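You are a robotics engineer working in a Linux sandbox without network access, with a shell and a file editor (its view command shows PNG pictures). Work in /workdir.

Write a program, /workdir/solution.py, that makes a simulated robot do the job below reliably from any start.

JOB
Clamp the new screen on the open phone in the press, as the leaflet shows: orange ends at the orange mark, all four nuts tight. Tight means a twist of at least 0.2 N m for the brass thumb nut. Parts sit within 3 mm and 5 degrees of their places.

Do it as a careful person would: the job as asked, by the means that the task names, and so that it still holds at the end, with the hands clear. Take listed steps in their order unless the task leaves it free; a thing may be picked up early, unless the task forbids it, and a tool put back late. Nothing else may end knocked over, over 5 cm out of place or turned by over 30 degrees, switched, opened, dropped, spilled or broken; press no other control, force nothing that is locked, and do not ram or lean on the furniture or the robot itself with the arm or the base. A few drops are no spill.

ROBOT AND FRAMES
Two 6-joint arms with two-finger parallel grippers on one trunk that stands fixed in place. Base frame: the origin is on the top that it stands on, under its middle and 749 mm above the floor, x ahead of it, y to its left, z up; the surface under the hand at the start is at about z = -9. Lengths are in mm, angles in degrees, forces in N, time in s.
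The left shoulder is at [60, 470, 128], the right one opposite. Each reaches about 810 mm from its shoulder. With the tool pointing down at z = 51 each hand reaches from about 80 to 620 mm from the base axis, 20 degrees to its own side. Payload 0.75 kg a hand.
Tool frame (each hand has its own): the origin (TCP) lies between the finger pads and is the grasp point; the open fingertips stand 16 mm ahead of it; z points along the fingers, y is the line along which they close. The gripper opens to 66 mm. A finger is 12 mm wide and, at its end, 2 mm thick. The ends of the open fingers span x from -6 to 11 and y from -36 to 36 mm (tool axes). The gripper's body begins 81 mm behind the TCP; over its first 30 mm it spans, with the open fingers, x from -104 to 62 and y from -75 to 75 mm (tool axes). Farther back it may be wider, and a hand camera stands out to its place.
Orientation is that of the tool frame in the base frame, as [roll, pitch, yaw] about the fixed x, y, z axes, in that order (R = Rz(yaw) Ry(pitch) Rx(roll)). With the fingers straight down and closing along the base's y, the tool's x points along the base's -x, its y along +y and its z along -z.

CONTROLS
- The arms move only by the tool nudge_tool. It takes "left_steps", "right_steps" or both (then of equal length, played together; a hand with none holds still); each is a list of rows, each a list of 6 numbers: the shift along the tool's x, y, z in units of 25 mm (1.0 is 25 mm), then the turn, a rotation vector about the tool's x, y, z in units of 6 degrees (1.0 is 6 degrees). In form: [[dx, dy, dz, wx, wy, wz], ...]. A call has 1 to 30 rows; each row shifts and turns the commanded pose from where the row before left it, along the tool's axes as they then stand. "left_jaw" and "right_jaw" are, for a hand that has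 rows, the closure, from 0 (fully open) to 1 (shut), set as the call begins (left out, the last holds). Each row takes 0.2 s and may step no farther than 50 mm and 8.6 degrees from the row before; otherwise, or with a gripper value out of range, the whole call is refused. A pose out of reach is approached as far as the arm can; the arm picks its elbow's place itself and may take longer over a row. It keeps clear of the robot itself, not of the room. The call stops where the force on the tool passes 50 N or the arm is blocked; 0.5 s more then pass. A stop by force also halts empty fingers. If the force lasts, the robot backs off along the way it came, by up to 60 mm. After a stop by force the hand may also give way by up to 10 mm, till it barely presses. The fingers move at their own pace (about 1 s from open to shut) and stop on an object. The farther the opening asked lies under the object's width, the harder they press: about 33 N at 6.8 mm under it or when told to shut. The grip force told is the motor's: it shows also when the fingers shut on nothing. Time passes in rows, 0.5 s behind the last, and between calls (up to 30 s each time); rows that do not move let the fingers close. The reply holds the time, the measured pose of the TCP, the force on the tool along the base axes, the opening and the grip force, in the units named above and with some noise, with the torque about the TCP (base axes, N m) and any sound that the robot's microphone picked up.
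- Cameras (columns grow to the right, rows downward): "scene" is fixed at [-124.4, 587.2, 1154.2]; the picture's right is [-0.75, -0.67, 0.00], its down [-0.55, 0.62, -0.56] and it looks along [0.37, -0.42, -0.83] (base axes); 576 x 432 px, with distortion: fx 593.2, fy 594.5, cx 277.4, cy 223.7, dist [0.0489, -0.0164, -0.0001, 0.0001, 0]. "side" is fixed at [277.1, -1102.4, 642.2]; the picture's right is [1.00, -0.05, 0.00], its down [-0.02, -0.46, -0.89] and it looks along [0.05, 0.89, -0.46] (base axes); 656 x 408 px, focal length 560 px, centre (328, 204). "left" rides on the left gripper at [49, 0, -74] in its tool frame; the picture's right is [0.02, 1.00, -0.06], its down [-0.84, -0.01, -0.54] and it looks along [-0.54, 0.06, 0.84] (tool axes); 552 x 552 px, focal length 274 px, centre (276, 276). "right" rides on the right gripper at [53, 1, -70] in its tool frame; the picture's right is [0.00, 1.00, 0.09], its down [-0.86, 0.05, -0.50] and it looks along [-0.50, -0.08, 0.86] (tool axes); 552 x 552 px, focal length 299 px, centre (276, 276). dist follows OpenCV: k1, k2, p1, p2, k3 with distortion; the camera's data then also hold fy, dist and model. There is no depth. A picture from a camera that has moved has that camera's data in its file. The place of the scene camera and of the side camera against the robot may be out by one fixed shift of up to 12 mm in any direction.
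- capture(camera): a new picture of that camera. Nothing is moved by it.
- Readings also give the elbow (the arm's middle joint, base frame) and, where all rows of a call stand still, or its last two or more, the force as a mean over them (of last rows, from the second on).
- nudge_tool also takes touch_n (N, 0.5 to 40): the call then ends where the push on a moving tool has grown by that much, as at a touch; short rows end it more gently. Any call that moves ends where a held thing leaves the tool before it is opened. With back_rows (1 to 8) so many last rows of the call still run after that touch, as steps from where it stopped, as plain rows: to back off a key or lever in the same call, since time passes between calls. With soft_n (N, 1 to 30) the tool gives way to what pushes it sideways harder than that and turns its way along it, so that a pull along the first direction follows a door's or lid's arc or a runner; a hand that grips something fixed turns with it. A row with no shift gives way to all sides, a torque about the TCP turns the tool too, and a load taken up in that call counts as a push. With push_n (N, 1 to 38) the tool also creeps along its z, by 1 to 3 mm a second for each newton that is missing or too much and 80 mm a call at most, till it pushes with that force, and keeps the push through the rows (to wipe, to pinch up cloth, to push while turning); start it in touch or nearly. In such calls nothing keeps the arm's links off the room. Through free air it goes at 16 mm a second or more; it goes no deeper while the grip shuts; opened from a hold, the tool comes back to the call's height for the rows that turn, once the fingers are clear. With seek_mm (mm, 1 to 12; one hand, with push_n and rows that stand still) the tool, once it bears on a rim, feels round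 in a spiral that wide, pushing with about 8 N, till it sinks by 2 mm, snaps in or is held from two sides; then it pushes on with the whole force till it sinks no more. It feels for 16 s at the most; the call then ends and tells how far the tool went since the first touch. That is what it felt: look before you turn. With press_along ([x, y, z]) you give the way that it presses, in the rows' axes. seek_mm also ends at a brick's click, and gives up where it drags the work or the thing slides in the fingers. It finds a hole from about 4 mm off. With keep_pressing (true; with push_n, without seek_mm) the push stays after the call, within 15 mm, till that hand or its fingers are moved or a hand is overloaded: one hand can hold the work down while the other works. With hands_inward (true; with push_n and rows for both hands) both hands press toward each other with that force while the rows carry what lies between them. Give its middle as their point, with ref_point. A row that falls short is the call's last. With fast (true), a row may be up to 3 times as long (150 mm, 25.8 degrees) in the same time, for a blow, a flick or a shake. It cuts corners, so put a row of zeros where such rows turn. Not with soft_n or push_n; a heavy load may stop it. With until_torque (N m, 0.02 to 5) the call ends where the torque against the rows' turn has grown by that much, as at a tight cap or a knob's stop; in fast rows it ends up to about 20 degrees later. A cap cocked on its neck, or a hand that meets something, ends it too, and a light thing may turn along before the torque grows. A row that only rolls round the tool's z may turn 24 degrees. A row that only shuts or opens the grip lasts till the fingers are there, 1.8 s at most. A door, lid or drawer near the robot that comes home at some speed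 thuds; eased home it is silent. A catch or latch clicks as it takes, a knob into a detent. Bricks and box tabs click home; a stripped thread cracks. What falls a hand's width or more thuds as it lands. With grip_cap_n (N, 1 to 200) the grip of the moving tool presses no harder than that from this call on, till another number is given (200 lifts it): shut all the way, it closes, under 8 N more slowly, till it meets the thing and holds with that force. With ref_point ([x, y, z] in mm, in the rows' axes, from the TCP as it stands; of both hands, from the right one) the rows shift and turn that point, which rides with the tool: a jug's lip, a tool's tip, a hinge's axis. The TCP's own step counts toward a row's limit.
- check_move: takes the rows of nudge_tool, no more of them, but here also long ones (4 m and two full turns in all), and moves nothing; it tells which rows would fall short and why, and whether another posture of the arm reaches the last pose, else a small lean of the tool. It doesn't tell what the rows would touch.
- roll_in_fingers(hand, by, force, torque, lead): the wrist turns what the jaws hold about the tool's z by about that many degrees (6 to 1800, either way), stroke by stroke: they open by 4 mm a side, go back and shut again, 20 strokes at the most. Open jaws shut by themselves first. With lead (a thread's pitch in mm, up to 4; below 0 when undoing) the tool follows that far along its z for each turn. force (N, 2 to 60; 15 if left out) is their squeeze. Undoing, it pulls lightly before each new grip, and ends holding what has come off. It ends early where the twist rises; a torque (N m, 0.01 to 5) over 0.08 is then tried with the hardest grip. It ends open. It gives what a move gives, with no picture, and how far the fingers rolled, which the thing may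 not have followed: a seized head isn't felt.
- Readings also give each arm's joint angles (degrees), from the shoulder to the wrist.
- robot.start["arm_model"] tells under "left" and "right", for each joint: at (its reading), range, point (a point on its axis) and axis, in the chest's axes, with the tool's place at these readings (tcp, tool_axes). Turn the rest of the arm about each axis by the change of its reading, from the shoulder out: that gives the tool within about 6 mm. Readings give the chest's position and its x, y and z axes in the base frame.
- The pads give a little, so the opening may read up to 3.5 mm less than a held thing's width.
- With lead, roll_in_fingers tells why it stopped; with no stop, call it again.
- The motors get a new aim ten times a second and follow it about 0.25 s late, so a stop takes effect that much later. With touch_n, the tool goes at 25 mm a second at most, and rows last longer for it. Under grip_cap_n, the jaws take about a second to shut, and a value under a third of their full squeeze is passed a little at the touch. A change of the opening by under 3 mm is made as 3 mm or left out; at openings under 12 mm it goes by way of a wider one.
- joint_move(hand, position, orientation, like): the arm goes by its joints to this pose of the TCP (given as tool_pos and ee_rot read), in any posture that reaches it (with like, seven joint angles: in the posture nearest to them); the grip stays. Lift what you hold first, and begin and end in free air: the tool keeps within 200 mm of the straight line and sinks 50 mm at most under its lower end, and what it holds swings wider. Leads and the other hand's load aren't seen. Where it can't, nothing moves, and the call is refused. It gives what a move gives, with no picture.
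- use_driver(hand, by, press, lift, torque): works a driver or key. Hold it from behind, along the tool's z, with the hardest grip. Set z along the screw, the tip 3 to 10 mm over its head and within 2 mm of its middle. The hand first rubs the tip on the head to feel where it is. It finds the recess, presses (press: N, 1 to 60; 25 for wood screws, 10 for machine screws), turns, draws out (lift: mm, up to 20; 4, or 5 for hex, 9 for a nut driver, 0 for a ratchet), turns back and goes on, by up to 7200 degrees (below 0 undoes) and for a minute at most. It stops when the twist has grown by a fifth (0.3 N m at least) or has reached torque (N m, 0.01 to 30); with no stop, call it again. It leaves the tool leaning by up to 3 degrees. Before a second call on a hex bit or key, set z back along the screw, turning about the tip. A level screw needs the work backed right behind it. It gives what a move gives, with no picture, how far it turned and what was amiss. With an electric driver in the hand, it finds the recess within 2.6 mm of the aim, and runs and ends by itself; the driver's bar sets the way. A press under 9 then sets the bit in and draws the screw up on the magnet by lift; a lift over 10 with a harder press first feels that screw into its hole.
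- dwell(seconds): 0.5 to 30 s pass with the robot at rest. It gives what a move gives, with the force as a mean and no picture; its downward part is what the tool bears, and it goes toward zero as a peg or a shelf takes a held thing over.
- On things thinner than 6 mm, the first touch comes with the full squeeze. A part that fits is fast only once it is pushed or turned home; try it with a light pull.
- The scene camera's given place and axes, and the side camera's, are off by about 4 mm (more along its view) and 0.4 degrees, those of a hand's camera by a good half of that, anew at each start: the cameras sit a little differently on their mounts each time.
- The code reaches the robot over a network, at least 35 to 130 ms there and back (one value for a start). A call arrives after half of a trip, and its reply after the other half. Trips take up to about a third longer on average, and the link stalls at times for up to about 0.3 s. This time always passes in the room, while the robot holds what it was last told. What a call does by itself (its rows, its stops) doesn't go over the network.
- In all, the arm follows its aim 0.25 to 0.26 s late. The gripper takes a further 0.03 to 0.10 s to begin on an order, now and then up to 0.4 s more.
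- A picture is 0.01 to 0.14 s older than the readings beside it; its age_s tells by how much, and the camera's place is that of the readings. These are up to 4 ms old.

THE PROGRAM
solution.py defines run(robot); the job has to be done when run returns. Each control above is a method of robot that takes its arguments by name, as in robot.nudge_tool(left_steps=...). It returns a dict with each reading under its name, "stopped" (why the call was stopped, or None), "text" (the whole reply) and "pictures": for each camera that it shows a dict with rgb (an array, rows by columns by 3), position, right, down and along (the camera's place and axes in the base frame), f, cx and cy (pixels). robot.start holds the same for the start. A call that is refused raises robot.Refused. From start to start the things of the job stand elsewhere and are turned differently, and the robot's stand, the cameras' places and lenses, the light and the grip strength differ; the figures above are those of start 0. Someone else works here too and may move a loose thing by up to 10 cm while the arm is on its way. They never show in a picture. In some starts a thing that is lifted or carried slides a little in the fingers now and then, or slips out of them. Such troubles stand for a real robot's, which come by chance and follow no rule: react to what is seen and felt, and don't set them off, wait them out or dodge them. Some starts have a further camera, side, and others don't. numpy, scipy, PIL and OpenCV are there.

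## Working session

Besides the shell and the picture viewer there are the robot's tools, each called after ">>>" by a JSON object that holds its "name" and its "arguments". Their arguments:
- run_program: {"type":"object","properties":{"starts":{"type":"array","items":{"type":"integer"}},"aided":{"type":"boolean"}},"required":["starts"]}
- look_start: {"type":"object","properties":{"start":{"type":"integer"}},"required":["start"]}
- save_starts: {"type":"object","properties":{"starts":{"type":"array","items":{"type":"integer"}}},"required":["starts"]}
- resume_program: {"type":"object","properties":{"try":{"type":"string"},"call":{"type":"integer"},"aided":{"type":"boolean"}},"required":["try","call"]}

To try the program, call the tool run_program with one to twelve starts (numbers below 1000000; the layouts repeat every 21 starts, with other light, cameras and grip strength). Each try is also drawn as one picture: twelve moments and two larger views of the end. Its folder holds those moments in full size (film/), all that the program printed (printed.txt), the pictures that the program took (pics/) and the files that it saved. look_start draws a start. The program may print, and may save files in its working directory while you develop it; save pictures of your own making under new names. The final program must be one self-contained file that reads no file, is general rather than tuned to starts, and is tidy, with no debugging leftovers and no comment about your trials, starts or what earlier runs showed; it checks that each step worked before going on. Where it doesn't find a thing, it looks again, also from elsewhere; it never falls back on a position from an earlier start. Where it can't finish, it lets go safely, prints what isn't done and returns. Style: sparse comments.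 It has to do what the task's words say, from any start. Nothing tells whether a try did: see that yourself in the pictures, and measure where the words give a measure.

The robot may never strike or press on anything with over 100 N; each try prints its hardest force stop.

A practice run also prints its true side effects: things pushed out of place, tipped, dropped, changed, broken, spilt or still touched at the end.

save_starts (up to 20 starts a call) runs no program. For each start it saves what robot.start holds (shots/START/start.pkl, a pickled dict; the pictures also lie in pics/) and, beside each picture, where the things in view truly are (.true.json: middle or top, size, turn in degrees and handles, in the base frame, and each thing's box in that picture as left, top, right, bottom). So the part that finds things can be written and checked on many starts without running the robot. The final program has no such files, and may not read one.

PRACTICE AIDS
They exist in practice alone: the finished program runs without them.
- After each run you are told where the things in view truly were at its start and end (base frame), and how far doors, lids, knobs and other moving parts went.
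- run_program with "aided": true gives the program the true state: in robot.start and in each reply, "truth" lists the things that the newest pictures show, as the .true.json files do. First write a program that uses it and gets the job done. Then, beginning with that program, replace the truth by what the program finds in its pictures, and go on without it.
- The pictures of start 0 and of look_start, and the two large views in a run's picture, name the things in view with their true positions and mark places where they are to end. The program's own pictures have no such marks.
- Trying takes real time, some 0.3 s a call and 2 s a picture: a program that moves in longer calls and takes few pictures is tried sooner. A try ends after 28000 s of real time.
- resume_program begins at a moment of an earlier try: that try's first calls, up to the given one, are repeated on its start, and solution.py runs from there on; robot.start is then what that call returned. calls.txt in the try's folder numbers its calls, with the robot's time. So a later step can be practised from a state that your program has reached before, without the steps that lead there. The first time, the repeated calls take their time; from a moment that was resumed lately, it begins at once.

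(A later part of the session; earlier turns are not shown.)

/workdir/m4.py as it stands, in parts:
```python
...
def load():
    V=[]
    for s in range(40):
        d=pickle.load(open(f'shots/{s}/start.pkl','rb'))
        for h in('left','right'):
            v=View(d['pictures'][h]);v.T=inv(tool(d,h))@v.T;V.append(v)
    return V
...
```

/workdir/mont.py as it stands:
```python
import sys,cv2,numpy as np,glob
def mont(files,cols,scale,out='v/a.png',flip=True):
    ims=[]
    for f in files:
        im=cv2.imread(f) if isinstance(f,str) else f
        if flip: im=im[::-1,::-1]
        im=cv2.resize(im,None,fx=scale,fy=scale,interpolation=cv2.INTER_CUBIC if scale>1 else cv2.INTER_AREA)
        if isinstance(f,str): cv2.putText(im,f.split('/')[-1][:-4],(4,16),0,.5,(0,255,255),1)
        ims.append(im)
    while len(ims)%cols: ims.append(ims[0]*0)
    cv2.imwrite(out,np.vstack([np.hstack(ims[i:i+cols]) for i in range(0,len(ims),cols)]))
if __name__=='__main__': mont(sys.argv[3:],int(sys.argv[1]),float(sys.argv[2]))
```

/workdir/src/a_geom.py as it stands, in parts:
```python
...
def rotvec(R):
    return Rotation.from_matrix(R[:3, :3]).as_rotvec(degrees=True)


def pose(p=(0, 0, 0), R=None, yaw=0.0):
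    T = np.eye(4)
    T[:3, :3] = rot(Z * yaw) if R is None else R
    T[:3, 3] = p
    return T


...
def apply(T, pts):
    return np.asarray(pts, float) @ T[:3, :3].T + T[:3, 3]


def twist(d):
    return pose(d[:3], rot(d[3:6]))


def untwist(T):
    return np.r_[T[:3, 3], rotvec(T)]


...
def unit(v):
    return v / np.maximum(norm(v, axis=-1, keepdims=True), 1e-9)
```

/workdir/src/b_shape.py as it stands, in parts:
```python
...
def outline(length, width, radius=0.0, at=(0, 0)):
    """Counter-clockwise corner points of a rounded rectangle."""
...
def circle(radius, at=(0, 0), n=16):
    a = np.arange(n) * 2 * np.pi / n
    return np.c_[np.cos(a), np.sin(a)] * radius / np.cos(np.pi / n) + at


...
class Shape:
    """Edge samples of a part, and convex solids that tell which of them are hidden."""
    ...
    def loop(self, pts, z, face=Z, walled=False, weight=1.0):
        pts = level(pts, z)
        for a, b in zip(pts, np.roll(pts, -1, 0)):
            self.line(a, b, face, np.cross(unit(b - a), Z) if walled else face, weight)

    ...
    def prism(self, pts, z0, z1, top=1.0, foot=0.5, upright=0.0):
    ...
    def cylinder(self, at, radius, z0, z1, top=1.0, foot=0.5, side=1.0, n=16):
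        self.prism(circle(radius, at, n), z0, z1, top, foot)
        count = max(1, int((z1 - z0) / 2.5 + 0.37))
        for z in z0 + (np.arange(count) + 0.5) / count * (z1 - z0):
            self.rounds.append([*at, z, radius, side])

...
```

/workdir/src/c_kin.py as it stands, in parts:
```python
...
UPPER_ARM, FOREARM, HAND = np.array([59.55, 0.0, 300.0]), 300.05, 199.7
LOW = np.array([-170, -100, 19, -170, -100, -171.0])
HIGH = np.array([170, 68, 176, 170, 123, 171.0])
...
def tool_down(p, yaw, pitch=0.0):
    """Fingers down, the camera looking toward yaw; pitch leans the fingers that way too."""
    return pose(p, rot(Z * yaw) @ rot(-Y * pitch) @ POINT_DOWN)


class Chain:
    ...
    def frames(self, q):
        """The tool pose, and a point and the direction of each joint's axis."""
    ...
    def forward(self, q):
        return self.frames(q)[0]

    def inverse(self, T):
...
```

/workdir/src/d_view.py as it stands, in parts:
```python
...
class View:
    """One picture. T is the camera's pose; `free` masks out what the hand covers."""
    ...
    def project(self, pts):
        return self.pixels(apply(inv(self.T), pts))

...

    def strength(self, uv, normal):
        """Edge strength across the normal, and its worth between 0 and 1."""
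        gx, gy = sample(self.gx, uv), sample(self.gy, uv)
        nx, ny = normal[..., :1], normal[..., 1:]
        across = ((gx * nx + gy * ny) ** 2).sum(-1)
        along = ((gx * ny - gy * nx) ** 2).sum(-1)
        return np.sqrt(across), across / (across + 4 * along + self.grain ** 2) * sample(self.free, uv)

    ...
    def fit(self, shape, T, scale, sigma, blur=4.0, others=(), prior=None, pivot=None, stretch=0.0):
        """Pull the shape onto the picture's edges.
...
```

```bash
cd /workdir
cat > src/b_tparts.py <<'E'
DECK, POST_TOP, STUD_TOP = 12.0, 44.1, 63.2
STUDS = [(38.0 * a, 47.0 * b) for a in (-1, 1) for b in (-1, 1)]


def press_shape():
    s = Shape(4)
    s.prism(outline(178.4, 123, 5), 0, DECK - 0.15, foot=0.2)
    s.loop(outline(8.2, 58.4, 1, (83.2, 0)), DECK)
    s.loop(outline(51.3, 8.7, 0, (0, -51.8)), DECK)
    for x, y in STUDS:
        a, b = np.sign([x, y])
        s.cylinder((x, y), 6.95, DECK, POST_TOP, top=0.6, foot=0.2, side=0.5)
        s.cylinder((x, y), 2.8, POST_TOP, STUD_TOP, top=0.3, foot=0, side=0.5, n=8)
        s.cylinder((55 * a, 17 * b), 2.1, DECK, 18.1, top=0.6, foot=0.3, side=0.6, n=8)
        s.prism(outline(9.6, 2, 0, (17.6 * a, 19.4 * b)), DECK, 13.1, top=0.3, foot=0.3)
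        if b > 0:
            s.prism(outline(2, 40.8, 0, (23.4 * a, 0)), DECK, 13.1, top=0.3, foot=0.3)
    return s


def nest_shape():
    s = Shape(2.5)
    s.prism(outline(25, 70), 0, 7.7, top=0, foot=0.7, upright=1)
    s.line([-12.5, -35, 7.7], [-12.5, 35, 7.7], Z, -X, 0.7)
    s.solid([[x, y, z] for y in (-35, 35) for x, z in [(12.5, 7.7), (12.5, 29), (5.1, 29), (3.1, 25.6), (3.1, 7.7)]])
    s.loop(outline(7.4, 70, 0, (8.8, 0)), 29, Z, True)
    for z in (7.7, 25.6):
        s.line([3.1, -29.7, z], [3.1, 29.7, z], -X, -X, 0.3)
    for a in (-1, 1):
        profile = [(35, 7.7), (35, 29), (31.7, 29), (29.7, 25.6), (29.7, 7.7)]
        s.solid([[x, a * y, z] for x in (-10.6, 3.1) for y, z in profile])
        s.loop(outline(13.7, 3.3, 0, (-3.75, 33.35 * a)), 29, Z, True)
        s.line([12.5, 35 * a, 7.7], [12.5, 35 * a, 29], X, a * Y)
        s.line([-10.6, 35 * a, 7.7], [-10.6, 35 * a, 29], -X, a * Y)
        s.line([-10.6, 29.7 * a, 7.7], [-10.6, 29.7 * a, 25.6], -X, -a * Y, 0.5)
        s.loop(circle(3.4, (-4.55, 17 * a), 12), 7.7, weight=0.7)
    return s


def slab_shape(length, width, height, radius, prints=()):
    s = Shape(2.5 if length > 60 else 1.5)
    s.prism(outline(length, width, radius), 0, height)
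    for pts in prints:
        s.loop(pts, height)
    return s


def bar_shape():
    s = Shape(2)
    s.prism(outline(18, 116), 0, 9, foot=0.7, upright=1)
    for y in (-47, 47):
        s.loop(circle(3.8, (0, y)), 9)
    return s


def nut_shape():
    s = Shape(2)
    s.cylinder((0, 0), 13.2, 4, 13.2, top=0, foot=0.4, n=32)
    s.loop(circle(12.8, n=40), 14)
    s.loop(circle(3.2), 14)
    return s


def finger_shape(opening):
    s = Shape(2)
    for a in (-1, 1):
        def at(*pts):
            return (np.array(pts) + [0, opening / 2, 0]) * [1, a, 1]
        far, near, outer = at([-1.3, 0, 14.5], [8.65, 0, 14.5], [8.65, 1.35, 14.5])
        ends = at([-14.3, 2.1, -40], [19.9, 0, -30], [19.9, 13.95, -30])
        for p, q, weight in [(far, near, 3), (near, outer, 2), (far, ends[0], 1), (near, ends[1], 0.3), (outer, ends[2], 1)]:
            s.line(p, q, -Z, -Z, weight)
        s.solids.append(at([-2, 0, 15], [9, 0, 15], [9, 1.6, 15], [-20, 1, -60], [28, 0, -60], [28, 23, -60]))
        s.solids.append(at(*itertools.product((-24, 20), (-6, 25), (-58, -80))))
    return s


E
cat > src/e_arm.py <<'E'
# ---------------------------------------------------------------- one arm

OPEN = 66.0
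STIFFNESS = np.array([43, 265, 227, 78, 37, 10.4]) * 1000 * DEG


class Trouble(Exception):
    pass


class Arm:
    """Moves the true tool pose, making up for joint offsets, sag and friction."""

    def __init__(self, robot, side):
        self.robot, self.side = robot, side
        self.sign = 1 if side == "right" else -1
        shoulder = np.add(robot.start["arm_model"][side]["point"][1], np.round(robot.start["chest position"]))
        self.chain = Chain(shoulder, self.sign)
        self.errors = np.zeros(15)  # joint offsets, flex under weight, camera mount
        self.slack = np.array([[0, 1.0, 0.65, 0, 0, 0], [0.35, 0.65, 0.5, 0.1, 0.25, 0.35]]).T
        self.slack_cov = np.tile(np.diag([0.3, 0.15]) ** 2, (6, 1, 1))
        self.read(robot.start)
        self.aim = None
        self.mount = inv(self.chain.forward(self.q)) @ View(robot.start["pictures"][side]).T

    def read(self, reply):
        self.reply = reply
        self.width = reply[self.side + "_gripper_width"]
        q = np.delete(np.array(reply[self.side + "_joint angles"], float), 2)
        R = Rotation.from_euler("xyz", reply[self.side + "_ee_rot"], degrees=True).as_matrix()
        T = self.chain.forward(q)
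        gap = np.r_[reply[self.side + "_tool_pos"] - T[:3, 3], rotvec(R @ T[:3, :3].T)]
        J = self.jacobian(q)
        self.q = q + np.linalg.solve(J.T @ J + np.eye(6), J.T @ gap)

    def jacobian(self, q, point=None):
        T, points, axes = self.chain.frames(q)
        return np.c_[np.cross(axes, (T[:3, 3] if point is None else point) - points) * DEG, axes].T

    def loads(self, q):
        """How much the arm's weight pulls on each joint, as a share of the usual."""
        T, points, axes = self.chain.frames(q)
        mass = [0.4 * points[2] + 0.6 * points[3]] * 2 + [points[3]] + [T[:3, 3]] * 3
        return (np.cross(mass - points, -Z) * axes).sum(1) / [1, 350, 300, 200, 200, 1]

    def error_map(self, q):
        return np.c_[np.eye(6), self.loads(q)[:, None] * np.eye(3)[[0, 0, 1, 2, 2, 2]]]

    def tool(self, q=None):
        q = self.q if q is None else q
        return self.chain.forward(q + self.error_map(q) @ self.errors[:9])

    def camera(self, q=None):
        return self.tool(q) @ self.mount @ twist(self.errors[9:])

    def joints(self, T):
        q = self.chain.inverse(T)
        return q - self.error_map(q - self.errors[:6]) @ self.errors[:9]

    def margin(self, T):
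        """Degrees left to the nearest joint limit; below zero the pose is out of reach."""
        q = self.joints(T)
        return min((q - LOW).min(), (HIGH - q).min())

    def sag(self, q):
        return self.slack[:, 0] + [0, 1.0, 0.65, 0, 0, 0] * (self.loads(q) - 1) + [0, 0, 0, 0.5, 1.0, 0] * self.loads(q)

    def call(self, name, **args):
        self.read(getattr(self.robot, name)(**args))
        if self.reply["stopped"] or "short" in self.reply["text"]:
            self.aim = None

    def jump(self, q):
        """Joint move to an absolute aim."""
        aim = np.clip(q - self.sag(q), LOW - 1.5, HIGH + 1.5)
        T = self.chain.forward(aim)
        self.aim = aim
        try:
            self.call("joint_move", hand=self.side, position=T[:3, 3].tolist(), like=np.insert(aim, 2, 0).tolist(),
                      orientation=Rotation.from_matrix(T[:3, :3]).as_euler("xyz", degrees=True).tolist())
        except self.robot.Refused as refusal:
            self.aim = None
            raise Trouble(f"the {self.side} arm finds no way ({refusal})")

    def send(self, aims, **extra):
        """Play a list of joint aims as rows."""
        rows, T = [], self.chain.forward(self.aim)
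        for aim in aims:
            aim = np.clip(aim, LOW - 1.5, HIGH + 1.5)
            step = untwist(inv(T) @ self.chain.forward(aim))
            pieces = int(max(norm(step[:3]) / 45, norm(step[3:]) / 8)) + 1
            for k in range(1, pieces + 1):
                after = self.chain.forward(self.aim + (aim - self.aim) * k / pieces)
                rows.append((untwist(inv(T) @ after) / [25, 25, 25, 6, 6, 6]).tolist())
                T = after
            self.aim = aim
        for first in range(0, len(rows), 30):
            self.call("nudge_tool", **{self.side + "_steps": rows[first:first + 30]}, **extra)
            if self.aim is None:
                break

    def follow(self, path, rest=1, learn=True, force=None, **extra):
        """Lead the joints along a path, each aimed ahead by the width of its friction."""
        if self.aim is None:
            self.jump(self.q)
        if self.aim is None:
            raise Trouble(f"the {self.side} arm is blocked")
        start, last, way, run, aims = self.q, self.q, np.zeros(6), np.zeros(6), []
        needed = np.abs(np.array(path) - start).max(0) > [0.02, 0.02, 0.03, 0.04, 0.04, 0.1]
        for q in path:
            new_way = np.where(np.abs(q - last) > 0.004, np.sign(q - last), way) * needed
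            run = np.where(new_way == way, run, 0) + np.abs(q - last)
            way, last = new_way, q
            if not aims:
                aims.append(start - self.sag(start) + 0.8 * way * self.slack[:, 1])
            aims.append(q - self.sag(q) + way * self.slack[:, 1])
        if force is not None:
            aims.append(aims[-1] + self.jacobian(last)[:3].T @ force / DEG / STIFFNESS)
        self.send(aims + aims[-1:] * rest, **extra)
        if learn and self.aim is not None:
            self.learn(start, way, run)

    def learn(self, start, way, run):
        lag = self.q - self.aim - self.sag(self.q) + way * self.slack[:, 1]
        drift = min(0.2, 0.01 * np.abs(self.q - start).max()) + 0.015
        for j in range(6):
            self.slack_cov[j] += np.diag([drift, 0.4 * drift]) ** 2
            moved = abs(self.q[j] - start[j]) > 0.07
            if way[j] and (moved or (lag[j] * way[j] < 0 and run[j] > 0.04)):
                h = np.array([1, -way[j]])
                gain = self.slack_cov[j] @ h / (h @ self.slack_cov[j] @ h + 0.05 ** 2)
                self.slack[j] += gain * np.clip(lag[j], -0.6, 0.6)
                self.slack_cov[j] -= np.outer(gain, h @ self.slack_cov[j])
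        self.slack[:, 1] = self.slack[:, 1].clip(0, 1.6)

    def line(self, T, step):
        here = self.tool()
        shift, turn = T[:3, 3] - here[:3, 3], rotvec(T @ inv(here))
        n = int(max(norm(shift) / step, norm(turn) / min(7, step))) + 1
        return [self.joints(pose(here[:3, 3] + shift * k / n, rot(turn * k / n) @ here[:3, :3])) for k in range(1, n + 1)]

    def glide(self, T, step=12.0, **options):
        self.follow(self.line(T, step), **options)

    def settle(self, T, tolerance=0.4, tries=4):
        for _ in range(tries):
            here = self.tool()
            miss = (T[:3, 3] - here[:3, 3]) * [1, 1, 0.5]
            if norm(miss) < tolerance and norm(rotvec(T @ inv(here))) < tolerance:
                break
            self.glide(T)

    def jaws(self, width, squeeze=200, rows=6):
        extra = {self.side + "_jaw": float(np.clip(1 - width / OPEN, 0, 1)), "grip_cap_n": squeeze}
        self.follow([self.q], rest=rows - 2, learn=False, **extra)

    def look(self):
        view = View(self.robot.capture(camera=self.side)["pictures"][self.side])
        view.arm, view.q, view.T = self, self.q, self.camera()
        view.cover(finger_shape(self.width), self.tool())
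        return view

    def find_mount(self, view):
        """Where the camera sits on the hand, from the open fingers in its picture."""
        view.T, fingers = self.mount, finger_shape(self.width)
        sight = pose(R=self.mount[:3, :3])
        starts = [sight @ pose(p) @ inv(sight) for p in itertools.product((-3, 0, 3), repeat=3)]
        best = max((view.fit(fingers, T, 1, [2.5, 2.5, 2.5, 0.2, 0.2, 0.2], 4, prior=np.eye(4)) for T in starts),
                   key=lambda fit: fit.score)
        return best.score, inv(best.T) @ self.mount


E
python3 - <<'E'
s=open('/workdir/src/d_view.py').read()
s=s.replace('''    def strength(self''','''    def cover(self, shape, T):
        for solid in shape.solids:
            hull = cv2.convexHull(self.project(apply(T, solid)).clip(-9000, 9000).astype(np.int32))
            cv2.fillConvexPoly(self.free, hull, 0)
            cv2.polylines(self.free, [hull], True, 0, 7)

    def strength(self''')
open('/workdir/src/d_view.py','w').write(s)
s=open('/workdir/src/c_kin.py').read()
s=s.replace("-100, 19,","-100, 24,")
open('/workdir/src/c_kin.py','w').write(s)
E
cat > hooks.py <<'E'

# ======== development hooks
import pickle, time, traceback
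np.set_printoptions(precision=2, suppress=True, linewidth=200)
OUT=open('out.txt','w');CALLS=[]
def dbg(*a): print(f'[{len(CALLS)}]',*a,file=OUT,flush=True)
class Spy:
    def __init__(s,r): s._r=r;s.start=r.start;s.Refused=r.Refused;s.truth=r.start.get('truth');s.t=0
    def __getattr__(s,name):
        f=getattr(s._r,name)
        def g(**kw):
            try: o=f(**kw)
            except s._r.Refused as e:
                CALLS.append((name,kw,str(e)));dbg('REFUSED',name,e);raise
            CALLS.append((name,kw,{k:({c:{a:b for a,b in p.items() if a!='rgb'} for c,p in v.items()} if k=='pictures' else v) for k,v in o.items()}))
            s.truth=o.get('truth',s.truth);s.t=o.get('time_s',s.t)
            extra=[l for l in o['text'].split('\n') if not l.startswith(('left_','right_','chest','time_s','taken','every row')) and 'joints allow' not in l]
            if extra or o['stopped']: dbg('  reply',name,o['stopped'],extra)
            return o
        return g
_run=run
def run(robot):
    global SPY
    SPY=Spy(robot);t=time.process_time()
    try: _run(SPY)
    except Exception: dbg(traceback.format_exc());print('CRASH')
    dbg('cpu',round(time.process_time()-t),'t',SPY.t)
    pickle.dump((robot.start,CALLS),open('calls.pkl','wb'))
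E
cat > build.py <<'E'
import glob,sys
s=''.join(open(f).read() for f in sorted(glob.glob('/workdir/src/*.py')))
if len(sys.argv)>1:
    for f in sys.argv[2:]: s+='\n'+open(f).read()
    s+=open('/workdir/hooks.py').read()
open('/workdir/solution.py','w').write(s.rstrip()+'\n');compile(s,'s','exec')
E
cat > x1.py <<'E'
def run(robot):
    L,R=Arm(robot,'left'),Arm(robot,'right')
    b=np.array([t for t in robot.start['truth'] if t['name']=='press base'][0]['centre'])*[1,1,0]
    park=lambda A:A.jump(A.joints(tool_down([300,-470*A.sign,230],0)))
    def shot(A,T):
        if A.margin(T)<0: dbg('unreachable',T[:3,3]);return
        try: A.jump(A.joints(T))
        except Trouble: return
        A.follow([A.q],rest=0);A.look()
    park(L)
    for A,poses in((R,[(330,-250,220,0,0),(370,-100,220,0,10),(200,-180,220,0,0),(270,-60,220,60,5)]),(L,[(400,360,220,0,0),(480,340,230,0,15),(220,400,220,-60,-10),(130,250,220,-90,0),(220,220,220,0,0),(380,180,220,0,5),(280,100,220,-60,5)])):
        for x,y,z,yaw,pitch in poses: shot(A,tool_down([x,y,z],yaw,pitch))
        out=unit((b-A.chain.shoulder)*[1,1,0]);head=np.degrees(np.arctan2(out[1],out[0]))
        for turn,lean,dist in((0,0,230),(0,25,200),(80,12,210),(-80,12,210),(-150,25,200)):
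            for extra in range(0,40,4):
                Rm=rot(np.cross(out,Z)*(lean+extra))@tool_down(Z,head+turn)[:3,:3]
                T=pose(b+Z*10-Rm@(A.mount[:3,3]+unit(np.array([-.33,0,.94]))*dist),Rm)
                if A.margin(T)>3: shot(A,T);break
        if A is R:
            T=tool_down([330,-130,100],40);A.jump(A.joints(T))
            rng=np.random.default_rng(0)
            for k in range(8):
                T=pose(rng.normal(0,1,3)*(1.5 if k%2 else [0,0,8]))@T;e=[]
                for i in range(3):
                    A.glide(T,step=4);e.append((A.tool()[:3,3]-T[:3,3]).round(1))
                dbg(*e,A.slack.T.ravel())
        park(A)
E
python3 build.py dev x1.py; python3 - <<'E'
from dev import *
class Rb: pass
sc=[]
for s in range(40):
    r=Rb();r.start=pickle.load(open(f'shots/{s}/start.pkl','rb'))
    for h in('left','right'):
        A=Arm(r,h);q,m=A.find_mount(View(r.start['pictures'][h]));sc.append(np.r_[q,untwist(inv(A.mount)@m)])
sc=np.array(sc);print(np.sort(sc[:,0])[:10],sc.mean(0),sc.std(0))
E
```

```text
[0.75 0.76 0.77 0.78 0.78 0.79 0.79 0.79 0.79 0.81] [ 0.86  0.21  0.03  0.16  0.    0.   -0.01] [0.04 1.46 1.29 2.69 0.14 0.1  0.18]
```

>>> {"name": "run_program", "arguments": {"starts": [3], "aided": true}}

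```text
start 3: the program ran to its end; ended at 92 s after 91 calls; force stops 0; side effects: none; picture: runs/006_start3/film.png
truly, at the start (base frame, mm): press base middle [343.0, 36.0, 26.0], turned -88.0 degrees; blue end nest middle [653.0, 293.0, 10.0], turned -77.0 degrees; blue end nest middle [356.0, 302.0, 10.0], turned -7.0 degrees; red bed block middle [444.0, 340.0, -1.0], turned 157.0 degrees; open phone body middle [272.0, -231.0, 10.0], turned 100.0 degrees; new screen middle [359.0, -204.0, 8.0], turned -92.0 degrees; green rubber pad middle [483.0, 20.0, -1.0], turned -91.0 degrees; pressure plate middle [441.0, -184.0, 10.0], turned 88.0 degrees; black cross bar middle [218.0, -27.0, 0.0], turned -8.0 degrees; black cross bar middle [234.0, 399.0, 0.0], turned 6.0 degrees; brass thumb nut middle [251.0, 200.0, 2.0], turned -85.0 degrees; brass thumb nut middle [199.0, 210.0, 2.0], turned -67.0 degrees; brass thumb nut middle [293.0, 267.0, 2.0], turned 82.0 degrees; brass thumb nut middle [452.0, 278.0, 2.0], turned -136.0 degrees; ribbed rest middle [357.0, -207.0, 1.0], turned -76.0 degrees; leaflet middle [639.0, 25.0, 132.0], turned -90.0 degrees
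truly, at the end (base frame, mm): press base middle [343.0, 36.0, 26.0], turned -88.0 degrees; blue end nest middle [653.0, 293.0, 10.0], turned -77.0 degrees; blue end nest middle [356.0, 302.0, 10.0], turned -7.0 degrees; red bed block middle [444.0, 340.0, -1.0], turned 157.0 degrees; open phone body middle [272.0, -231.0, 10.0], turned 100.0 degrees; new screen middle [359.0, -204.0, 8.0], turned -92.0 degrees; green rubber pad middle [483.0, 20.0, -1.0], turned -91.0 degrees; pressure plate middle [441.0, -184.0, 10.0], turned 88.0 degrees; black cross bar middle [218.0, -27.0, 0.0], turned -8.0 degrees; black cross bar middle [234.0, 399.0, 0.0], turned 6.0 degrees; brass thumb nut middle [251.0, 200.0, 2.0], turned -85.0 degrees; brass thumb nut middle [199.0, 210.0, 2.0], turned -67.0 degrees; brass thumb nut middle [293.0, 267.0, 2.0], turned 82.0 degrees; brass thumb nut middle [452.0, 278.0, 2.0], turned -136.0 degrees; green main board middle [337.0, -487.0, 8.0], turned -83.0 degrees; brown link board middle [265.0, -448.0, 7.0], turned -83.0 degrees
```

```bash
cd /workdir; D=$(ls -d runs/* | tail -1); cat $D/out.txt | tr -s ' '; python3 mont.py 6 0.5 $(ls $D/pics/*.png | tail -n +5)
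```

```text
[32] [ 0.7 -0.7 -0.8] [-0.4 0.8 0.7] [-0.5 -0.4 -1.7] [-0.01 1.12 0.63 -0.08 0.13 -0.06 0.28 0.68 0.42 0.1 0.2 0.31]
[35] [-0.5 -0.2 0.7] [0. 1.1 1.1] [ 0.8 1.2 -0.3] [-0.01 1.14 0.54 -0.06 0.24 0.04 0.28 0.67 0.41 0.12 0.11 0.22]
[38] [0.7 0.8 0.3] [ 0.4 0.6 -0.2] [-0.5 -0.5 -0. ] [-0.04 1.16 0.5 -0.02 0.16 0.1 0.27 0.68 0.4 0.13 0.03 0.25]
[41] [1.4 0.3 0.2] [-1.6 0.6 0.3] [-0.1 -0.3 0.3] [-0.03 1.15 0.46 -0.01 0.24 0.01 0.27 0.73 0.45 0.13 0.07 0.29]
[44] [ 0.3 0.5 -0.7] [ 0.2 -1. -0.1] [-1.6 0.8 -1.9] [ 0.1 1.18 0.61 -0.15 0. 0.02 0.23 0.65 0.45 0.14 0.13 0.28]
[47] [ 0.4 -0. 0.5] [ 0.8 0.4 -0.4] [ 0.4 0.2 -0.6] [ 0.04 1.25 0.51 -0.15 0. 0.02 0.24 0.63 0.42 0.14 0.09 0.28]
[50] [-0.1 -0.1 0.1] [ 0.1 -0.7 0.6] [ 0. -0.7 0.4] [ 0.02 1.18 0.57 -0.17 0.03 0.02 0.24 0.64 0.44 0.16 0.1 0.28]
[53] [-1.4 0.5 0.1] [-0.2 0.2 1. ] [ 0.5 -0. -0.9] [ 0.01 1.14 0.62 0. -0.04 0.07 0.28 0.66 0.43 0.16 0.06 0.3 ]
[91] cpu 1 t 91.7
```

View /workdir/v/a.png

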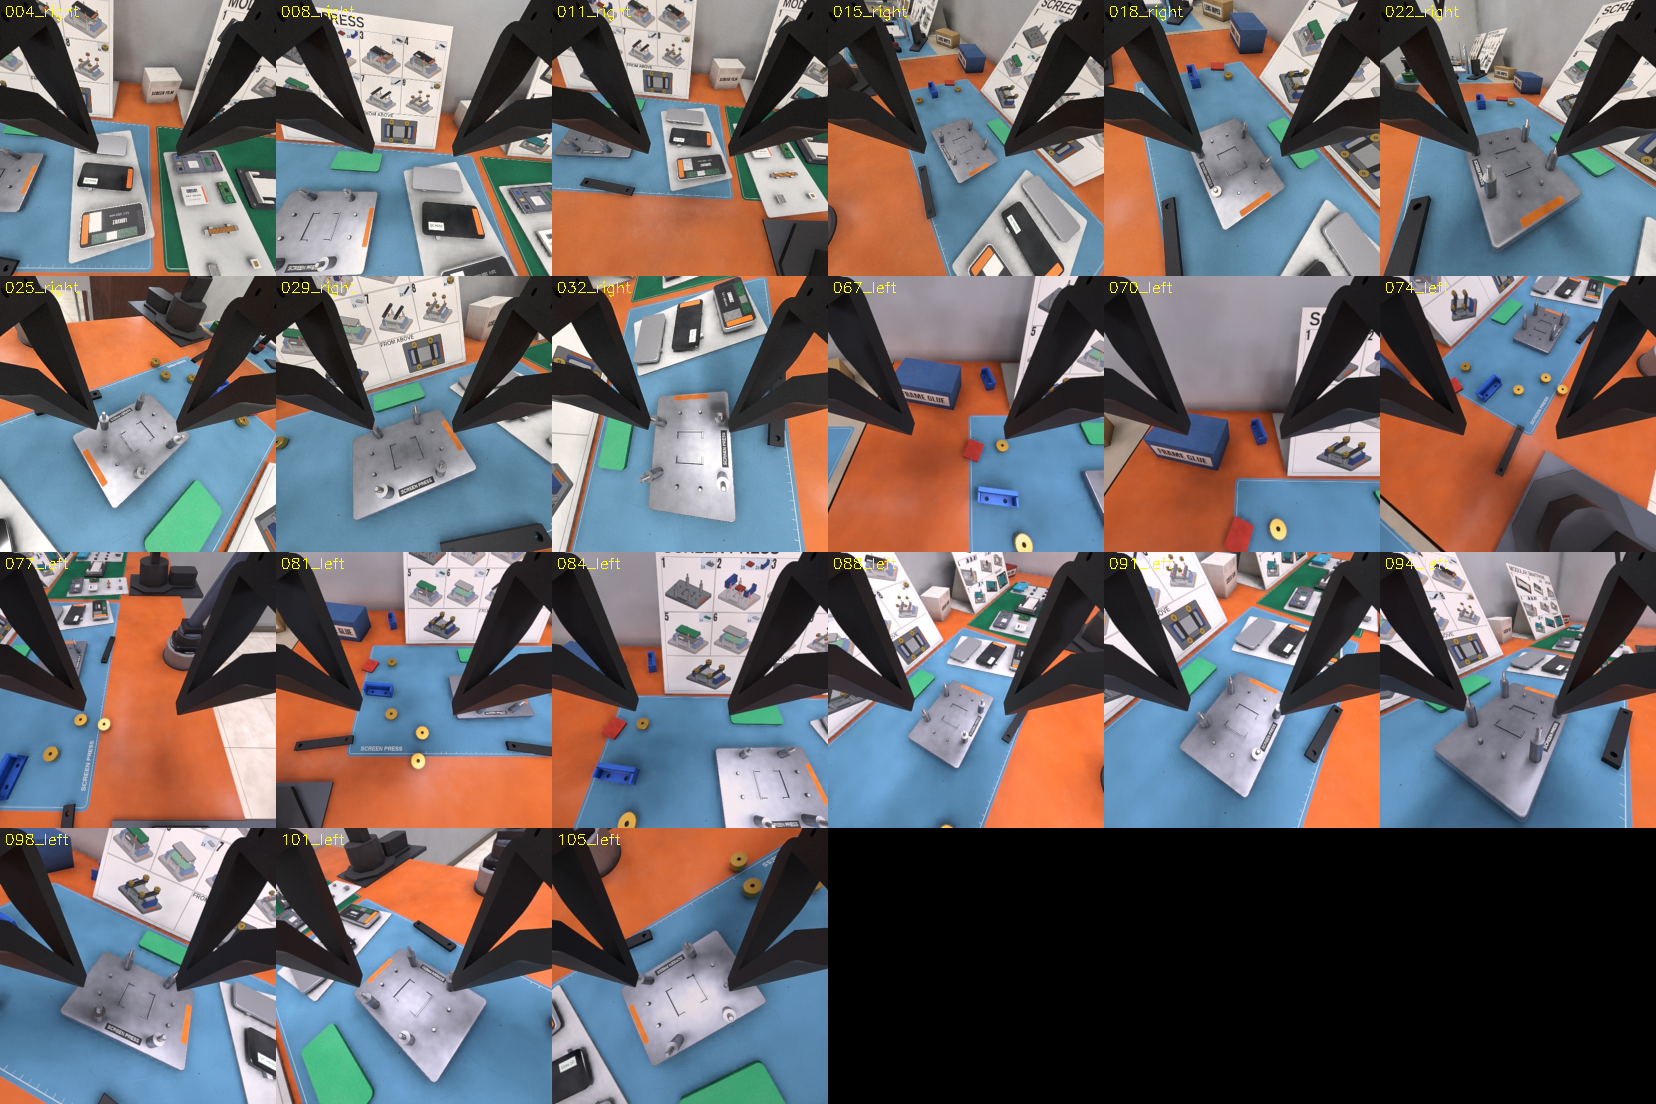

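```bash
cd /workdir; cat >> dev.py <<'E'
class Rb: pass
def load(D):
    st,calls=pickle.load(open(D+'/calls.pkl','rb'));r=Rb();r.start=st
    files=[f for f in sorted(glob.glob(D+'/pics/*.png'),key=lambda f:int(os.path.basename(f).split('_')[0])) if not os.path.basename(f).startswith('000')]
    k=0
    for n,kw,o in calls:
        if n=='capture' and not isinstance(o,str):
            if k<len(files): o['file']=files[k]
            k+=1
    return r,calls
def picture(o):
    c=list(o['pictures'])[0];return dict(o['pictures'][c],rgb=cv2.imread(o['file'])[...,::-1])
def last(k=1): return sorted(glob.glob('/workdir/runs/*'),key=lambda f:int(os.path.basename(f).split('_')[0]))[-k]
E
python3 - <<'E'
from dev import *
r,calls=load('runs/006_start3');A=Arm(r,'right');Q=[];AIM=[]
for i,(n,kw,o) in enumerate(calls[:54]):
    if n=='joint_move' and kw['hand']=='right': T=pose(kw['position'],Rotation.from_euler('xyz',kw['orientation'],degrees=True).as_matrix())
    elif 'right_steps' in kw:
        for row in kw['right_steps']: T=T@twist(np.array(row)*[25,25,25,6,6,6])
    else: continue
    A.read(o);Q.append(A.q);AIM.append(A.chain.inverse(T))
    if i>29: print(i,AIM[-1][[0,1,2,4]],A.q[[0,1,2,4]],(A.q-Q[-2])[[0,1,2,4]],(A.q-AIM[-1])[[0,1,2,4]])
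Q=np.array(Q)
at=np.array([np.delete(pickle.load(open(f'shots/{s}/start.pkl','rb'))['arm_model']['left']['at'],2) for s in range(40)]);print(np.sort(at[:,3]))
st=np.arange(.04,.2,.00002)
for d in(Q[:,0],Q[20:,0],at[:,0],at[:,1]):
    c=np.abs(np.exp(2j*np.pi*d/st[:,None]).mean(1));print(round(st[c.argmax()],5),c.max())
E
```

```text
30 [51.95 16.   89.81 72.03] [51.67 17.69 89.81 72.36] [ 0.22 -0.24  0.07 -0.22] [-0.28  1.69 -0.    0.33]
31 [51.29 17.39 89.86 72.26] [51.57 17.76 90.19 72.09] [-0.1   0.07  0.38 -0.28] [ 0.28  0.36  0.33 -0.18]
32 [51.19 15.91 88.92 72.5 ] [51.44 17.62 89.8  72.78] [-0.13 -0.14 -0.39  0.69] [0.25 1.71 0.88 0.27]
33 [51.75 16.59 89.78 72.07] [51.46 17.57 89.79 72.41] [ 0.02 -0.05 -0.   -0.37] [-0.29  0.98  0.01  0.34]
34 [51.48 17.27 89.85 72.2 ] [51.55 17.65 89.95 72.  ] [ 0.09  0.08  0.16 -0.4 ] [ 0.08  0.38  0.1  -0.19]
35 [51.2  17.57 90.47 71.13] [51.53 17.89 90.61 71.12] [-0.02  0.24  0.66 -0.89] [ 0.33  0.32  0.13 -0.02]
36 [51.16 17.6  89.64 71.43] [51.51 18.04 90.48 71.38] [-0.02  0.15 -0.12  0.27] [ 0.35  0.44  0.84 -0.04]
37 [51.15 16.23 90.47 71.48] [51.25 18.01 90.48 71.79] [-0.26 -0.02 -0.    0.41] [0.1  1.78 0.01 0.31]
38 [51.89 15.85 91.02 71.12] [51.45 17.85 90.67 71.56] [ 0.2  -0.16  0.19 -0.23] [-0.45  2.   -0.36  0.45]
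39 [51.99 15.75 91.18 70.99] [51.81 17.47 91.22 71.28] [ 0.36 -0.38  0.55 -0.29] [-0.18  1.73  0.04  0.28]
40 [51.33 17.21 90.27 71.08] [51.55 17.48 91.21 71.21] [-0.26  0.01 -0.01 -0.07] [0.22 0.27 0.94 0.13]
41 [51.88 17.9  92.17 69.32] [51.56 18.36 92.1  69.48] [ 0.    0.88  0.89 -1.73] [-0.33  0.46 -0.07  0.16]
42 [51.88 16.42 92.19 69.5 ] [51.56 18.02 92.5  69.3 ] [ 0.   -0.34  0.4  -0.18] [-0.33  1.61  0.31 -0.21]
43 [51.88 17.88 91.19 69.69] [51.88 18.4  92.28 69.47] [ 0.32  0.38 -0.22  0.18] [-0.01  0.53  1.08 -0.22]
44 [51.3  16.29 92.43 69.28] [51.58 17.93 92.61 69.28] [-0.29 -0.47  0.33 -0.19] [ 0.28  1.64  0.17 -0.  ]
45 [51.77 17.62 91.52 69.57] [51.57 18.27 92.25 69.58] [-0.01  0.34 -0.36  0.3 ] [-0.2   0.65  0.73  0.  ]
46 [51.8  16.3  92.46 69.32] [51.56 18.17 92.45 69.41] [-0.01 -0.1   0.2  -0.16] [-0.24  1.87 -0.01  0.09]
47 [51.82 16.31 92.6  69.15] [51.58 18.14 92.58 69.37] [ 0.02 -0.04  0.14 -0.04] [-0.24  1.82 -0.02  0.21]
48 [51.84 16.3  92.62 69.11] [51.61 17.95 92.76 69.23] [ 0.02 -0.18  0.18 -0.14] [-0.23  1.65  0.14  0.12]
49 [51.85 17.59 91.76 69.22] [51.62 17.95 92.81 69.18] [ 0.01 -0.    0.05 -0.06] [-0.23  0.36  1.05 -0.04]
50 [51.07 17.71 91.5  69.46] [51.54 17.98 92.72 69.17] [-0.08  0.03 -0.09 -0.  ] [ 0.47  0.27  1.22 -0.29]
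51 [50.96 17.77 91.4  69.56] [51.19 18.16 92.25 69.69] [-0.35  0.18 -0.47  0.52] [0.23 0.39 0.84 0.13]
52 [51.54 17.11 92.38 69.23] [51.19 18.18 92.6  69.1 ] [ 0.01  0.02  0.35 -0.6 ] [-0.35  1.07  0.22 -0.14]
53 [ -0.01 -23.03 111.59  90.39] [  0.13 -22.04 111.49  90.48] [-51.07 -40.22  18.89  21.39] [ 0.14  0.99 -0.1   0.1 ]
[-0.12 -0.11 -0.08 -0.08 -0.07 -0.07 -0.06 -0.06 -0.05 -0.05 -0.04 -0.04 -0.04 -0.03 -0.03 -0.02 -0.02 -0.02 -0.01 -0.01  0.    0.    0.    0.01  0.01  0.01  0.01  0.01
  0.01  0.01  0.02  0.02  0.02  0.02  0.02  0.03  0.03  0.05  0.08  0.1 ]
0.0529 0.4286967604621237
0.12074 0.4408819686599363
0.06242 0.42113906614605945
0.09154 0.4746081616631162
```

```bash
cd /workdir; cat > x2.py <<'E'
def run(robot):
    A=Arm(robot,'right')
    T=tool_down([330,-130,100],40);A.jump(A.joints(T))
    pos=lambda:np.array(A.reply['right_tool_pos'])
    def series(j,d,n,rest,pre=None):
        if pre: A.send([A.aim+np.eye(6)[j]*pre*k/5 for k in range(1,6)]+[A.aim+np.eye(6)[j]*pre]*2)
        o=[];p0=pos();J=A.jacobian(A.q)[:3,j]
        for i in range(n):
            A.send([A.aim+np.eye(6)[j]*d]*(1+rest));o.append((pos()-p0)@J/(J@J))
        dbg(j,d,rest,np.round(np.diff(np.r_[0,o])*100).astype(int),'lag',(A.q-A.aim)[j].round(2))
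    P=[]
    for i in range(8): A.send([A.aim]);P.append(np.r_[pos(),A.reply['right_ee_rot'],A.reply['right_joint angles']])
    dbg(np.std(P[2:],0))
    for j in(0,1,2,4):
        series(j,.03,22,0,1.5)
        series(j,.15,10,0)
        series(j,0,4,0)
        series(j,-.15,10,2,-2.5)
        series(j,-.5,4,1)
        series(j,0,3,0)
        A.follow([A.q])
E
python3 build.py dev x2.py
```

```text
(no output)
```

>>> {"name": "run_program", "arguments": {"starts": [3]}}

```text
start 3: the program ran to its end; ended at 204 s after 233 calls; force stops 0; side effects: none; picture: runs/007_start3/film.png
truly, at the start (base frame, mm): press base middle [343.0, 36.0, 26.0], turned -88.0 degrees; blue end nest middle [653.0, 293.0, 10.0], turned -77.0 degrees; blue end nest middle [356.0, 302.0, 10.0], turned -7.0 degrees; red bed block middle [444.0, 340.0, -1.0], turned 157.0 degrees; open phone body middle [272.0, -231.0, 10.0], turned 100.0 degrees; new screen middle [359.0, -204.0, 8.0], turned -92.0 degrees; green rubber pad middle [483.0, 20.0, -1.0], turned -91.0 degrees; pressure plate middle [441.0, -184.0, 10.0], turned 88.0 degrees; black cross bar middle [218.0, -27.0, 0.0], turned -8.0 degrees; black cross bar middle [234.0, 399.0, 0.0], turned 6.0 degrees; brass thumb nut middle [251.0, 200.0, 2.0], turned -85.0 degrees; brass thumb nut middle [199.0, 210.0, 2.0], turned -67.0 degrees; brass thumb nut middle [293.0, 267.0, 2.0], turned 82.0 degrees; brass thumb nut middle [452.0, 278.0, 2.0], turned -136.0 degrees; ribbed rest middle [357.0, -207.0, 1.0], turned -76.0 degrees; leaflet middle [639.0, 25.0, 132.0], turned -90.0 degrees
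truly, at the end (base frame, mm): press base middle [343.0, 36.0, 26.0], turned -88.0 degrees; blue end nest middle [653.0, 293.0, 10.0], turned -77.0 degrees; blue end nest middle [356.0, 302.0, 10.0], turned -7.0 degrees; red bed block middle [444.0, 340.0, -1.0], turned 157.0 degrees; open phone body middle [272.0, -231.0, 10.0], turned 100.0 degrees; new screen middle [359.0, -204.0, 8.0], turned -92.0 degrees; green rubber pad middle [483.0, 20.0, -1.0], turned -91.0 degrees; pressure plate middle [441.0, -184.0, 10.0], turned 88.0 degrees; black cross bar middle [218.0, -27.0, 0.0], turned -8.0 degrees; black cross bar middle [234.0, 399.0, 0.0], turned 6.0 degrees; brass thumb nut middle [251.0, 200.0, 2.0], turned -85.0 degrees; brass thumb nut middle [199.0, 210.0, 2.0], turned -67.0 degrees; brass thumb nut middle [293.0, 267.0, 2.0], turned 82.0 degrees; brass thumb nut middle [452.0, 278.0, 2.0], turned -136.0 degrees; ribbed rest middle [357.0, -207.0, 1.0], turned -76.0 degrees; white phone battery middle [327.0, -403.0, 9.0], turned -83.0 degrees
```

```bash
cd /workdir; D=$(ls -d runs/* | tail -1); cat $D/out.txt | tr -s ' '
```

```text
[9] [0. 0. 0. 0. 0. 0. 0. 0. 0. 0. 0. 0. 0.]
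[32] 0 0.03 0 [ 1 0 17 2 1 2 0 4 0 0 5 1 0 2 13 0 0 0 1 -1 -5 9] lag -0.41
[42] 0 0.15 0 [12 15 11 27 8 9 13 23 7 9] lag -0.57
[46] 0 0 0 [3 0 0 0] lag -0.54
[57] 0 -0.15 2 [-13 -12 -11 -25 -24 1 -23 -12 -10 -1] lag 0.37
[61] 0 -0.5 1 [-70 -62 -37 -53] lag 0.07
[64] 0 0 0 [0 0 0] lag 0.07
[88] 1 0.03 0 [ 0 34 0 0 0 0 0 0 0 0 9 7 1 0 0 5 35 0 0 0 0 4] lag 0.54
[98] 1 0.15 0 [ 3 36 0 -2 37 8 1 33 10 -1] lag 0.37
[102] 1 0 0 [0 0 0 0] lag 0.37
[113] 1 -0.15 2 [ -1 -6 1 -42 -7 0 -7 -40 -7 -9] lag 1.93
[117] 1 -0.5 1 [-86 -7 -69 -57] lag 1.73
[120] 1 0 0 [0 0 0] lag 1.73
[144] 2 0.03 0 [ 0 36 2 6 0 1 10 1 0 -2 0 0 13 14 0 23 0 0 15 0 0 0] lag 0.38
[154] 2 0.15 0 [ 0 -4 0 31 24 15 34 7 13 0] lag -0.02
[158] 2 0 0 [0 0 0 0] lag -0.02
[169] 2 -0.15 2 [-13 -16 -27 -27 -28 0 -37 -16 -9 1] lag 0.89
[173] 2 -0.5 1 [-38 -91 -17 -56] lag 0.98
[176] 2 0 0 [0 0 0] lag 0.98
[200] 4 0.03 0 [ 0 0 0 58 2 0 2 -2 0 0 0 0 0 0 0 -8 0 0 0 2 -2 63] lag 0.73
[210] 4 0.15 0 [ 0 1 5 -6 7 68 0 -4 0 51] lag 0.28
[214] 4 0 0 [4 0 0 0] lag 0.37
[225] 4 -0.15 2 [ 0 -25 0 -34 0 0 -19 -50 0 -34] lag 0.36
[229] 4 -0.5 1 [-24 -93 -34 -37] lag 0.48
[232] 4 0 0 [0 0 0] lag 0.48
[233] cpu 1 t 203.8
```

```bash
cd /workdir; python3 - <<'E'
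from dev import *
r,calls=load('runs/007_start3');A=Arm(r,'right');Q=[];AIM=[]
for i,(n,kw,o) in enumerate(calls):
    if n=='joint_move' and kw['hand']=='right': T=pose(kw['position'],Rotation.from_euler('xyz',kw['orientation'],degrees=True).as_matrix())
    elif 'right_steps' in kw:
        for row in kw['right_steps']: T=T@twist(np.array(row)*[25,25,25,6,6,6])
    A.read(o);aim=A.chain.inverse(T)
    J=A.jacobian(A.q);tau=J[:3].T@o['right_wrist_force']/DEG/1000+J[3:].T@o['right_torque']
    if 87<i<98 or 199<i<210: print(i,aim[[1,2,4]],A.q[[1,2,4]],tau[[0,1,2,4]])
E
cat > x2.py <<'E'
def run(robot):
    A=Arm(robot,'right')
    T=tool_down([330,-130,100],40);A.jump(A.joints(T))
    pos=lambda:np.array(A.reply['right_tool_pos'])
    A.sag=lambda q:0*q
    def series(j,d,n,pre=None):
        if pre: A.jump(A.aim+np.eye(6)[j]*pre)
        o=[];p0=pos();J=A.jacobian(A.q)[:3,j];t=SPY.t
        for i in range(n):
            A.jump(A.aim+np.eye(6)[j]*d);o.append((pos()-p0)@J/(J@J))
        dbg(j,d,np.round(np.diff(np.r_[0,o])*100).astype(int),'lag',(A.q-A.aim)[j].round(2),round((SPY.t-t)/n,2))
    for j in(0,1,2,4):
        series(j,.03,16,1.5)
        series(j,.15,8)
        series(j,-.15,8,-2.5)
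        series(j,-.5,4)
        series(j,0,2)
E
python3 build.py dev x2.py
```

```text
88 [19.89 89.65 71.61] [20.3  90.27 71.46] [ 0.15 -0.04  0.6   0.51]
89 [20.04 89.65 71.61] [20.69 90.2  71.79] [-0.59  0.2   1.82  1.15]
90 [20.19 89.65 71.61] [20.71 90.17 71.78] [-0.11  0.06  0.38  0.32]
91 [20.34 89.65 71.61] [20.68 90.2  71.56] [-0.49 -0.09  0.67  0.6 ]
92 [20.49 89.65 71.61] [21.03 90.21 71.82] [-0.01  0.26  1.74  1.08]
93 [20.64 89.65 71.61] [21.17 90.12 71.88] [-0.13 -0.04  1.07  0.81]
94 [20.79 89.65 71.61] [21.17 90.15 71.51] [ 0.1  -0.6  -0.18  0.2 ]
95 [20.94 89.65 71.61] [21.49 90.16 71.66] [-0.21  0.05  1.23  0.79]
96 [21.09 89.65 71.61] [21.62 90.11 71.68] [-0.1  -0.21  0.8   0.75]
97 [21.24 89.65 71.61] [21.6  90.13 71.43] [-0.18 -0.53 -0.31  0.09]
200 [16.05 87.46 74.25] [16.92 87.81 74.87] [0.07 0.7  1.48 0.73]
201 [16.05 87.46 74.4 ] [16.92 87.81 74.88] [-0.21 -0.14  0.05  0.1 ]
202 [16.05 87.46 74.55] [16.89 87.84 74.89] [-0.24  0.46  0.22 -0.11]
203 [16.05 87.46 74.7 ] [16.91 87.81 74.87] [ 0.16 -0.62 -1.48 -0.74]
204 [16.05 87.46 74.85] [16.94 87.91 74.79] [-0.34 -0.02 -1.32 -0.92]
205 [16.05 87.46 75.  ] [16.92 87.99 75.37] [0.34 0.3  0.6  0.25]
206 [16.05 87.46 75.15] [16.91 87.98 75.38] [ 0.39  0.14 -0.22 -0.25]
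207 [16.05 87.46 75.3 ] [16.93 87.97 75.36] [ 0.2  -0.13 -0.48 -0.24]
208 [16.05 87.46 75.45] [16.93 87.97 75.36] [-0.   -0.23 -0.8  -0.41]
209 [16.05 87.46 75.6 ] [16.92 87.97 75.87] [0.46 0.58 1.01 0.39]
```

>>> {"name": "run_program", "arguments": {"starts": [3]}}

```text
start 3: the program ran to its end; ended at 121 s after 161 calls; force stops 0; side effects: none; picture: runs/008_start3/film.png
truly, at the start (base frame, mm): press base middle [343.0, 36.0, 26.0], turned -88.0 degrees; blue end nest middle [653.0, 293.0, 10.0], turned -77.0 degrees; blue end nest middle [356.0, 302.0, 10.0], turned -7.0 degrees; red bed block middle [444.0, 340.0, -1.0], turned 157.0 degrees; open phone body middle [272.0, -231.0, 10.0], turned 100.0 degrees; new screen middle [359.0, -204.0, 8.0], turned -92.0 degrees; green rubber pad middle [483.0, 20.0, -1.0], turned -91.0 degrees; pressure plate middle [441.0, -184.0, 10.0], turned 88.0 degrees; black cross bar middle [218.0, -27.0, 0.0], turned -8.0 degrees; black cross bar middle [234.0, 399.0, 0.0], turned 6.0 degrees; brass thumb nut middle [251.0, 200.0, 2.0], turned -85.0 degrees; brass thumb nut middle [199.0, 210.0, 2.0], turned -67.0 degrees; brass thumb nut middle [293.0, 267.0, 2.0], turned 82.0 degrees; brass thumb nut middle [452.0, 278.0, 2.0], turned -136.0 degrees; ribbed rest middle [357.0, -207.0, 1.0], turned -76.0 degrees; leaflet middle [639.0, 25.0, 132.0], turned -90.0 degrees
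truly, at the end (base frame, mm): press base middle [343.0, 36.0, 26.0], turned -88.0 degrees; blue end nest middle [653.0, 293.0, 10.0], turned -77.0 degrees; blue end nest middle [356.0, 302.0, 10.0], turned -7.0 degrees; red bed block middle [444.0, 340.0, -1.0], turned 157.0 degrees; open phone body middle [272.0, -231.0, 10.0], turned 100.0 degrees; new screen middle [359.0, -204.0, 8.0], turned -92.0 degrees; green rubber pad middle [483.0, 20.0, -1.0], turned -91.0 degrees; pressure plate middle [441.0, -184.0, 10.0], turned 88.0 degrees; black cross bar middle [218.0, -27.0, 0.0], turned -8.0 degrees; black cross bar middle [234.0, 399.0, 0.0], turned 6.0 degrees; brass thumb nut middle [251.0, 200.0, 2.0], turned -85.0 degrees; brass thumb nut middle [199.0, 210.0, 2.0], turned -67.0 degrees; brass thumb nut middle [293.0, 267.0, 2.0], turned 82.0 degrees; brass thumb nut middle [452.0, 278.0, 2.0], turned -136.0 degrees; ribbed rest middle [357.0, -207.0, 1.0], turned -76.0 degrees; white phone battery middle [327.0, -403.0, 9.0], turned -83.0 degrees
```

```bash
cd /workdir; D=$(ls -d runs/* | tail -1); cat $D/out.txt | tr -s ' '
```

```text
[18] 0 0.03 [2 0 0 0 5 0 0 5 0 0 6 7 0 7 2 8] lag -0.35 0.74
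[26] 0 0.15 [ 6 22 7 15 27 8 10 22] lag -0.36 0.74
[35] 0 -0.15 [ -1 -12 -13 -18 -20 -12 -20 -14] lag 0.2 0.74
[39] 0 -0.5 [-46 -54 -48 -48] lag 0.29 0.75
[41] 0 0 [1 0] lag 0.3 0.75
[58] 1 0.03 [ 4 2 1 0 1 0 0 0 7 0 23 1 0 0 0 8] lag 0.43 0.74
[66] 1 0.15 [ 3 32 8 8 20 18 13 11] lag 0.35 0.74
[75] 1 -0.15 [ -1 -3 -60 0 -3 -12 -6 -52] lag 1.68 0.74
[79] 1 -0.5 [-23 -76 -46 -41] lag 1.8 0.75
[81] 1 0 [0 0] lag 1.8 0.75
[98] 2 0.03 [ 3 0 13 1 0 0 3 0 0 0 0 0 0 0 14 0] lag 0.08 0.74
[106] 2 0.15 [17 16 7 34 2 17 9 38] lag 0.38 0.74
[115] 2 -0.15 [-14 -1 -35 -2 -38 -2 -2 -39] lag 0.72 0.74
[119] 2 -0.5 [-40 -27 -52 -50] lag 1.1 0.75
[121] 2 0 [-1 0] lag 1.09 0.75
[138] 4 0.03 [ 2 0 0 0 0 0 0 0 21 0 0 0 0 0 0 0] lag -0.22 0.74
[146] 4 0.15 [ 0 11 19 -4 68 0 1 0] lag -0.41 0.74
[155] 4 -0.15 [ -8 -32 -24 -23 -19 -35 0 2] lag 0.45 0.74
[159] 4 -0.5 [-87 -35 -26 -74] lag 0.18 0.75
[161] 4 0 [0 0] lag 0.18 0.7
[161] cpu 0 t 120.5
```

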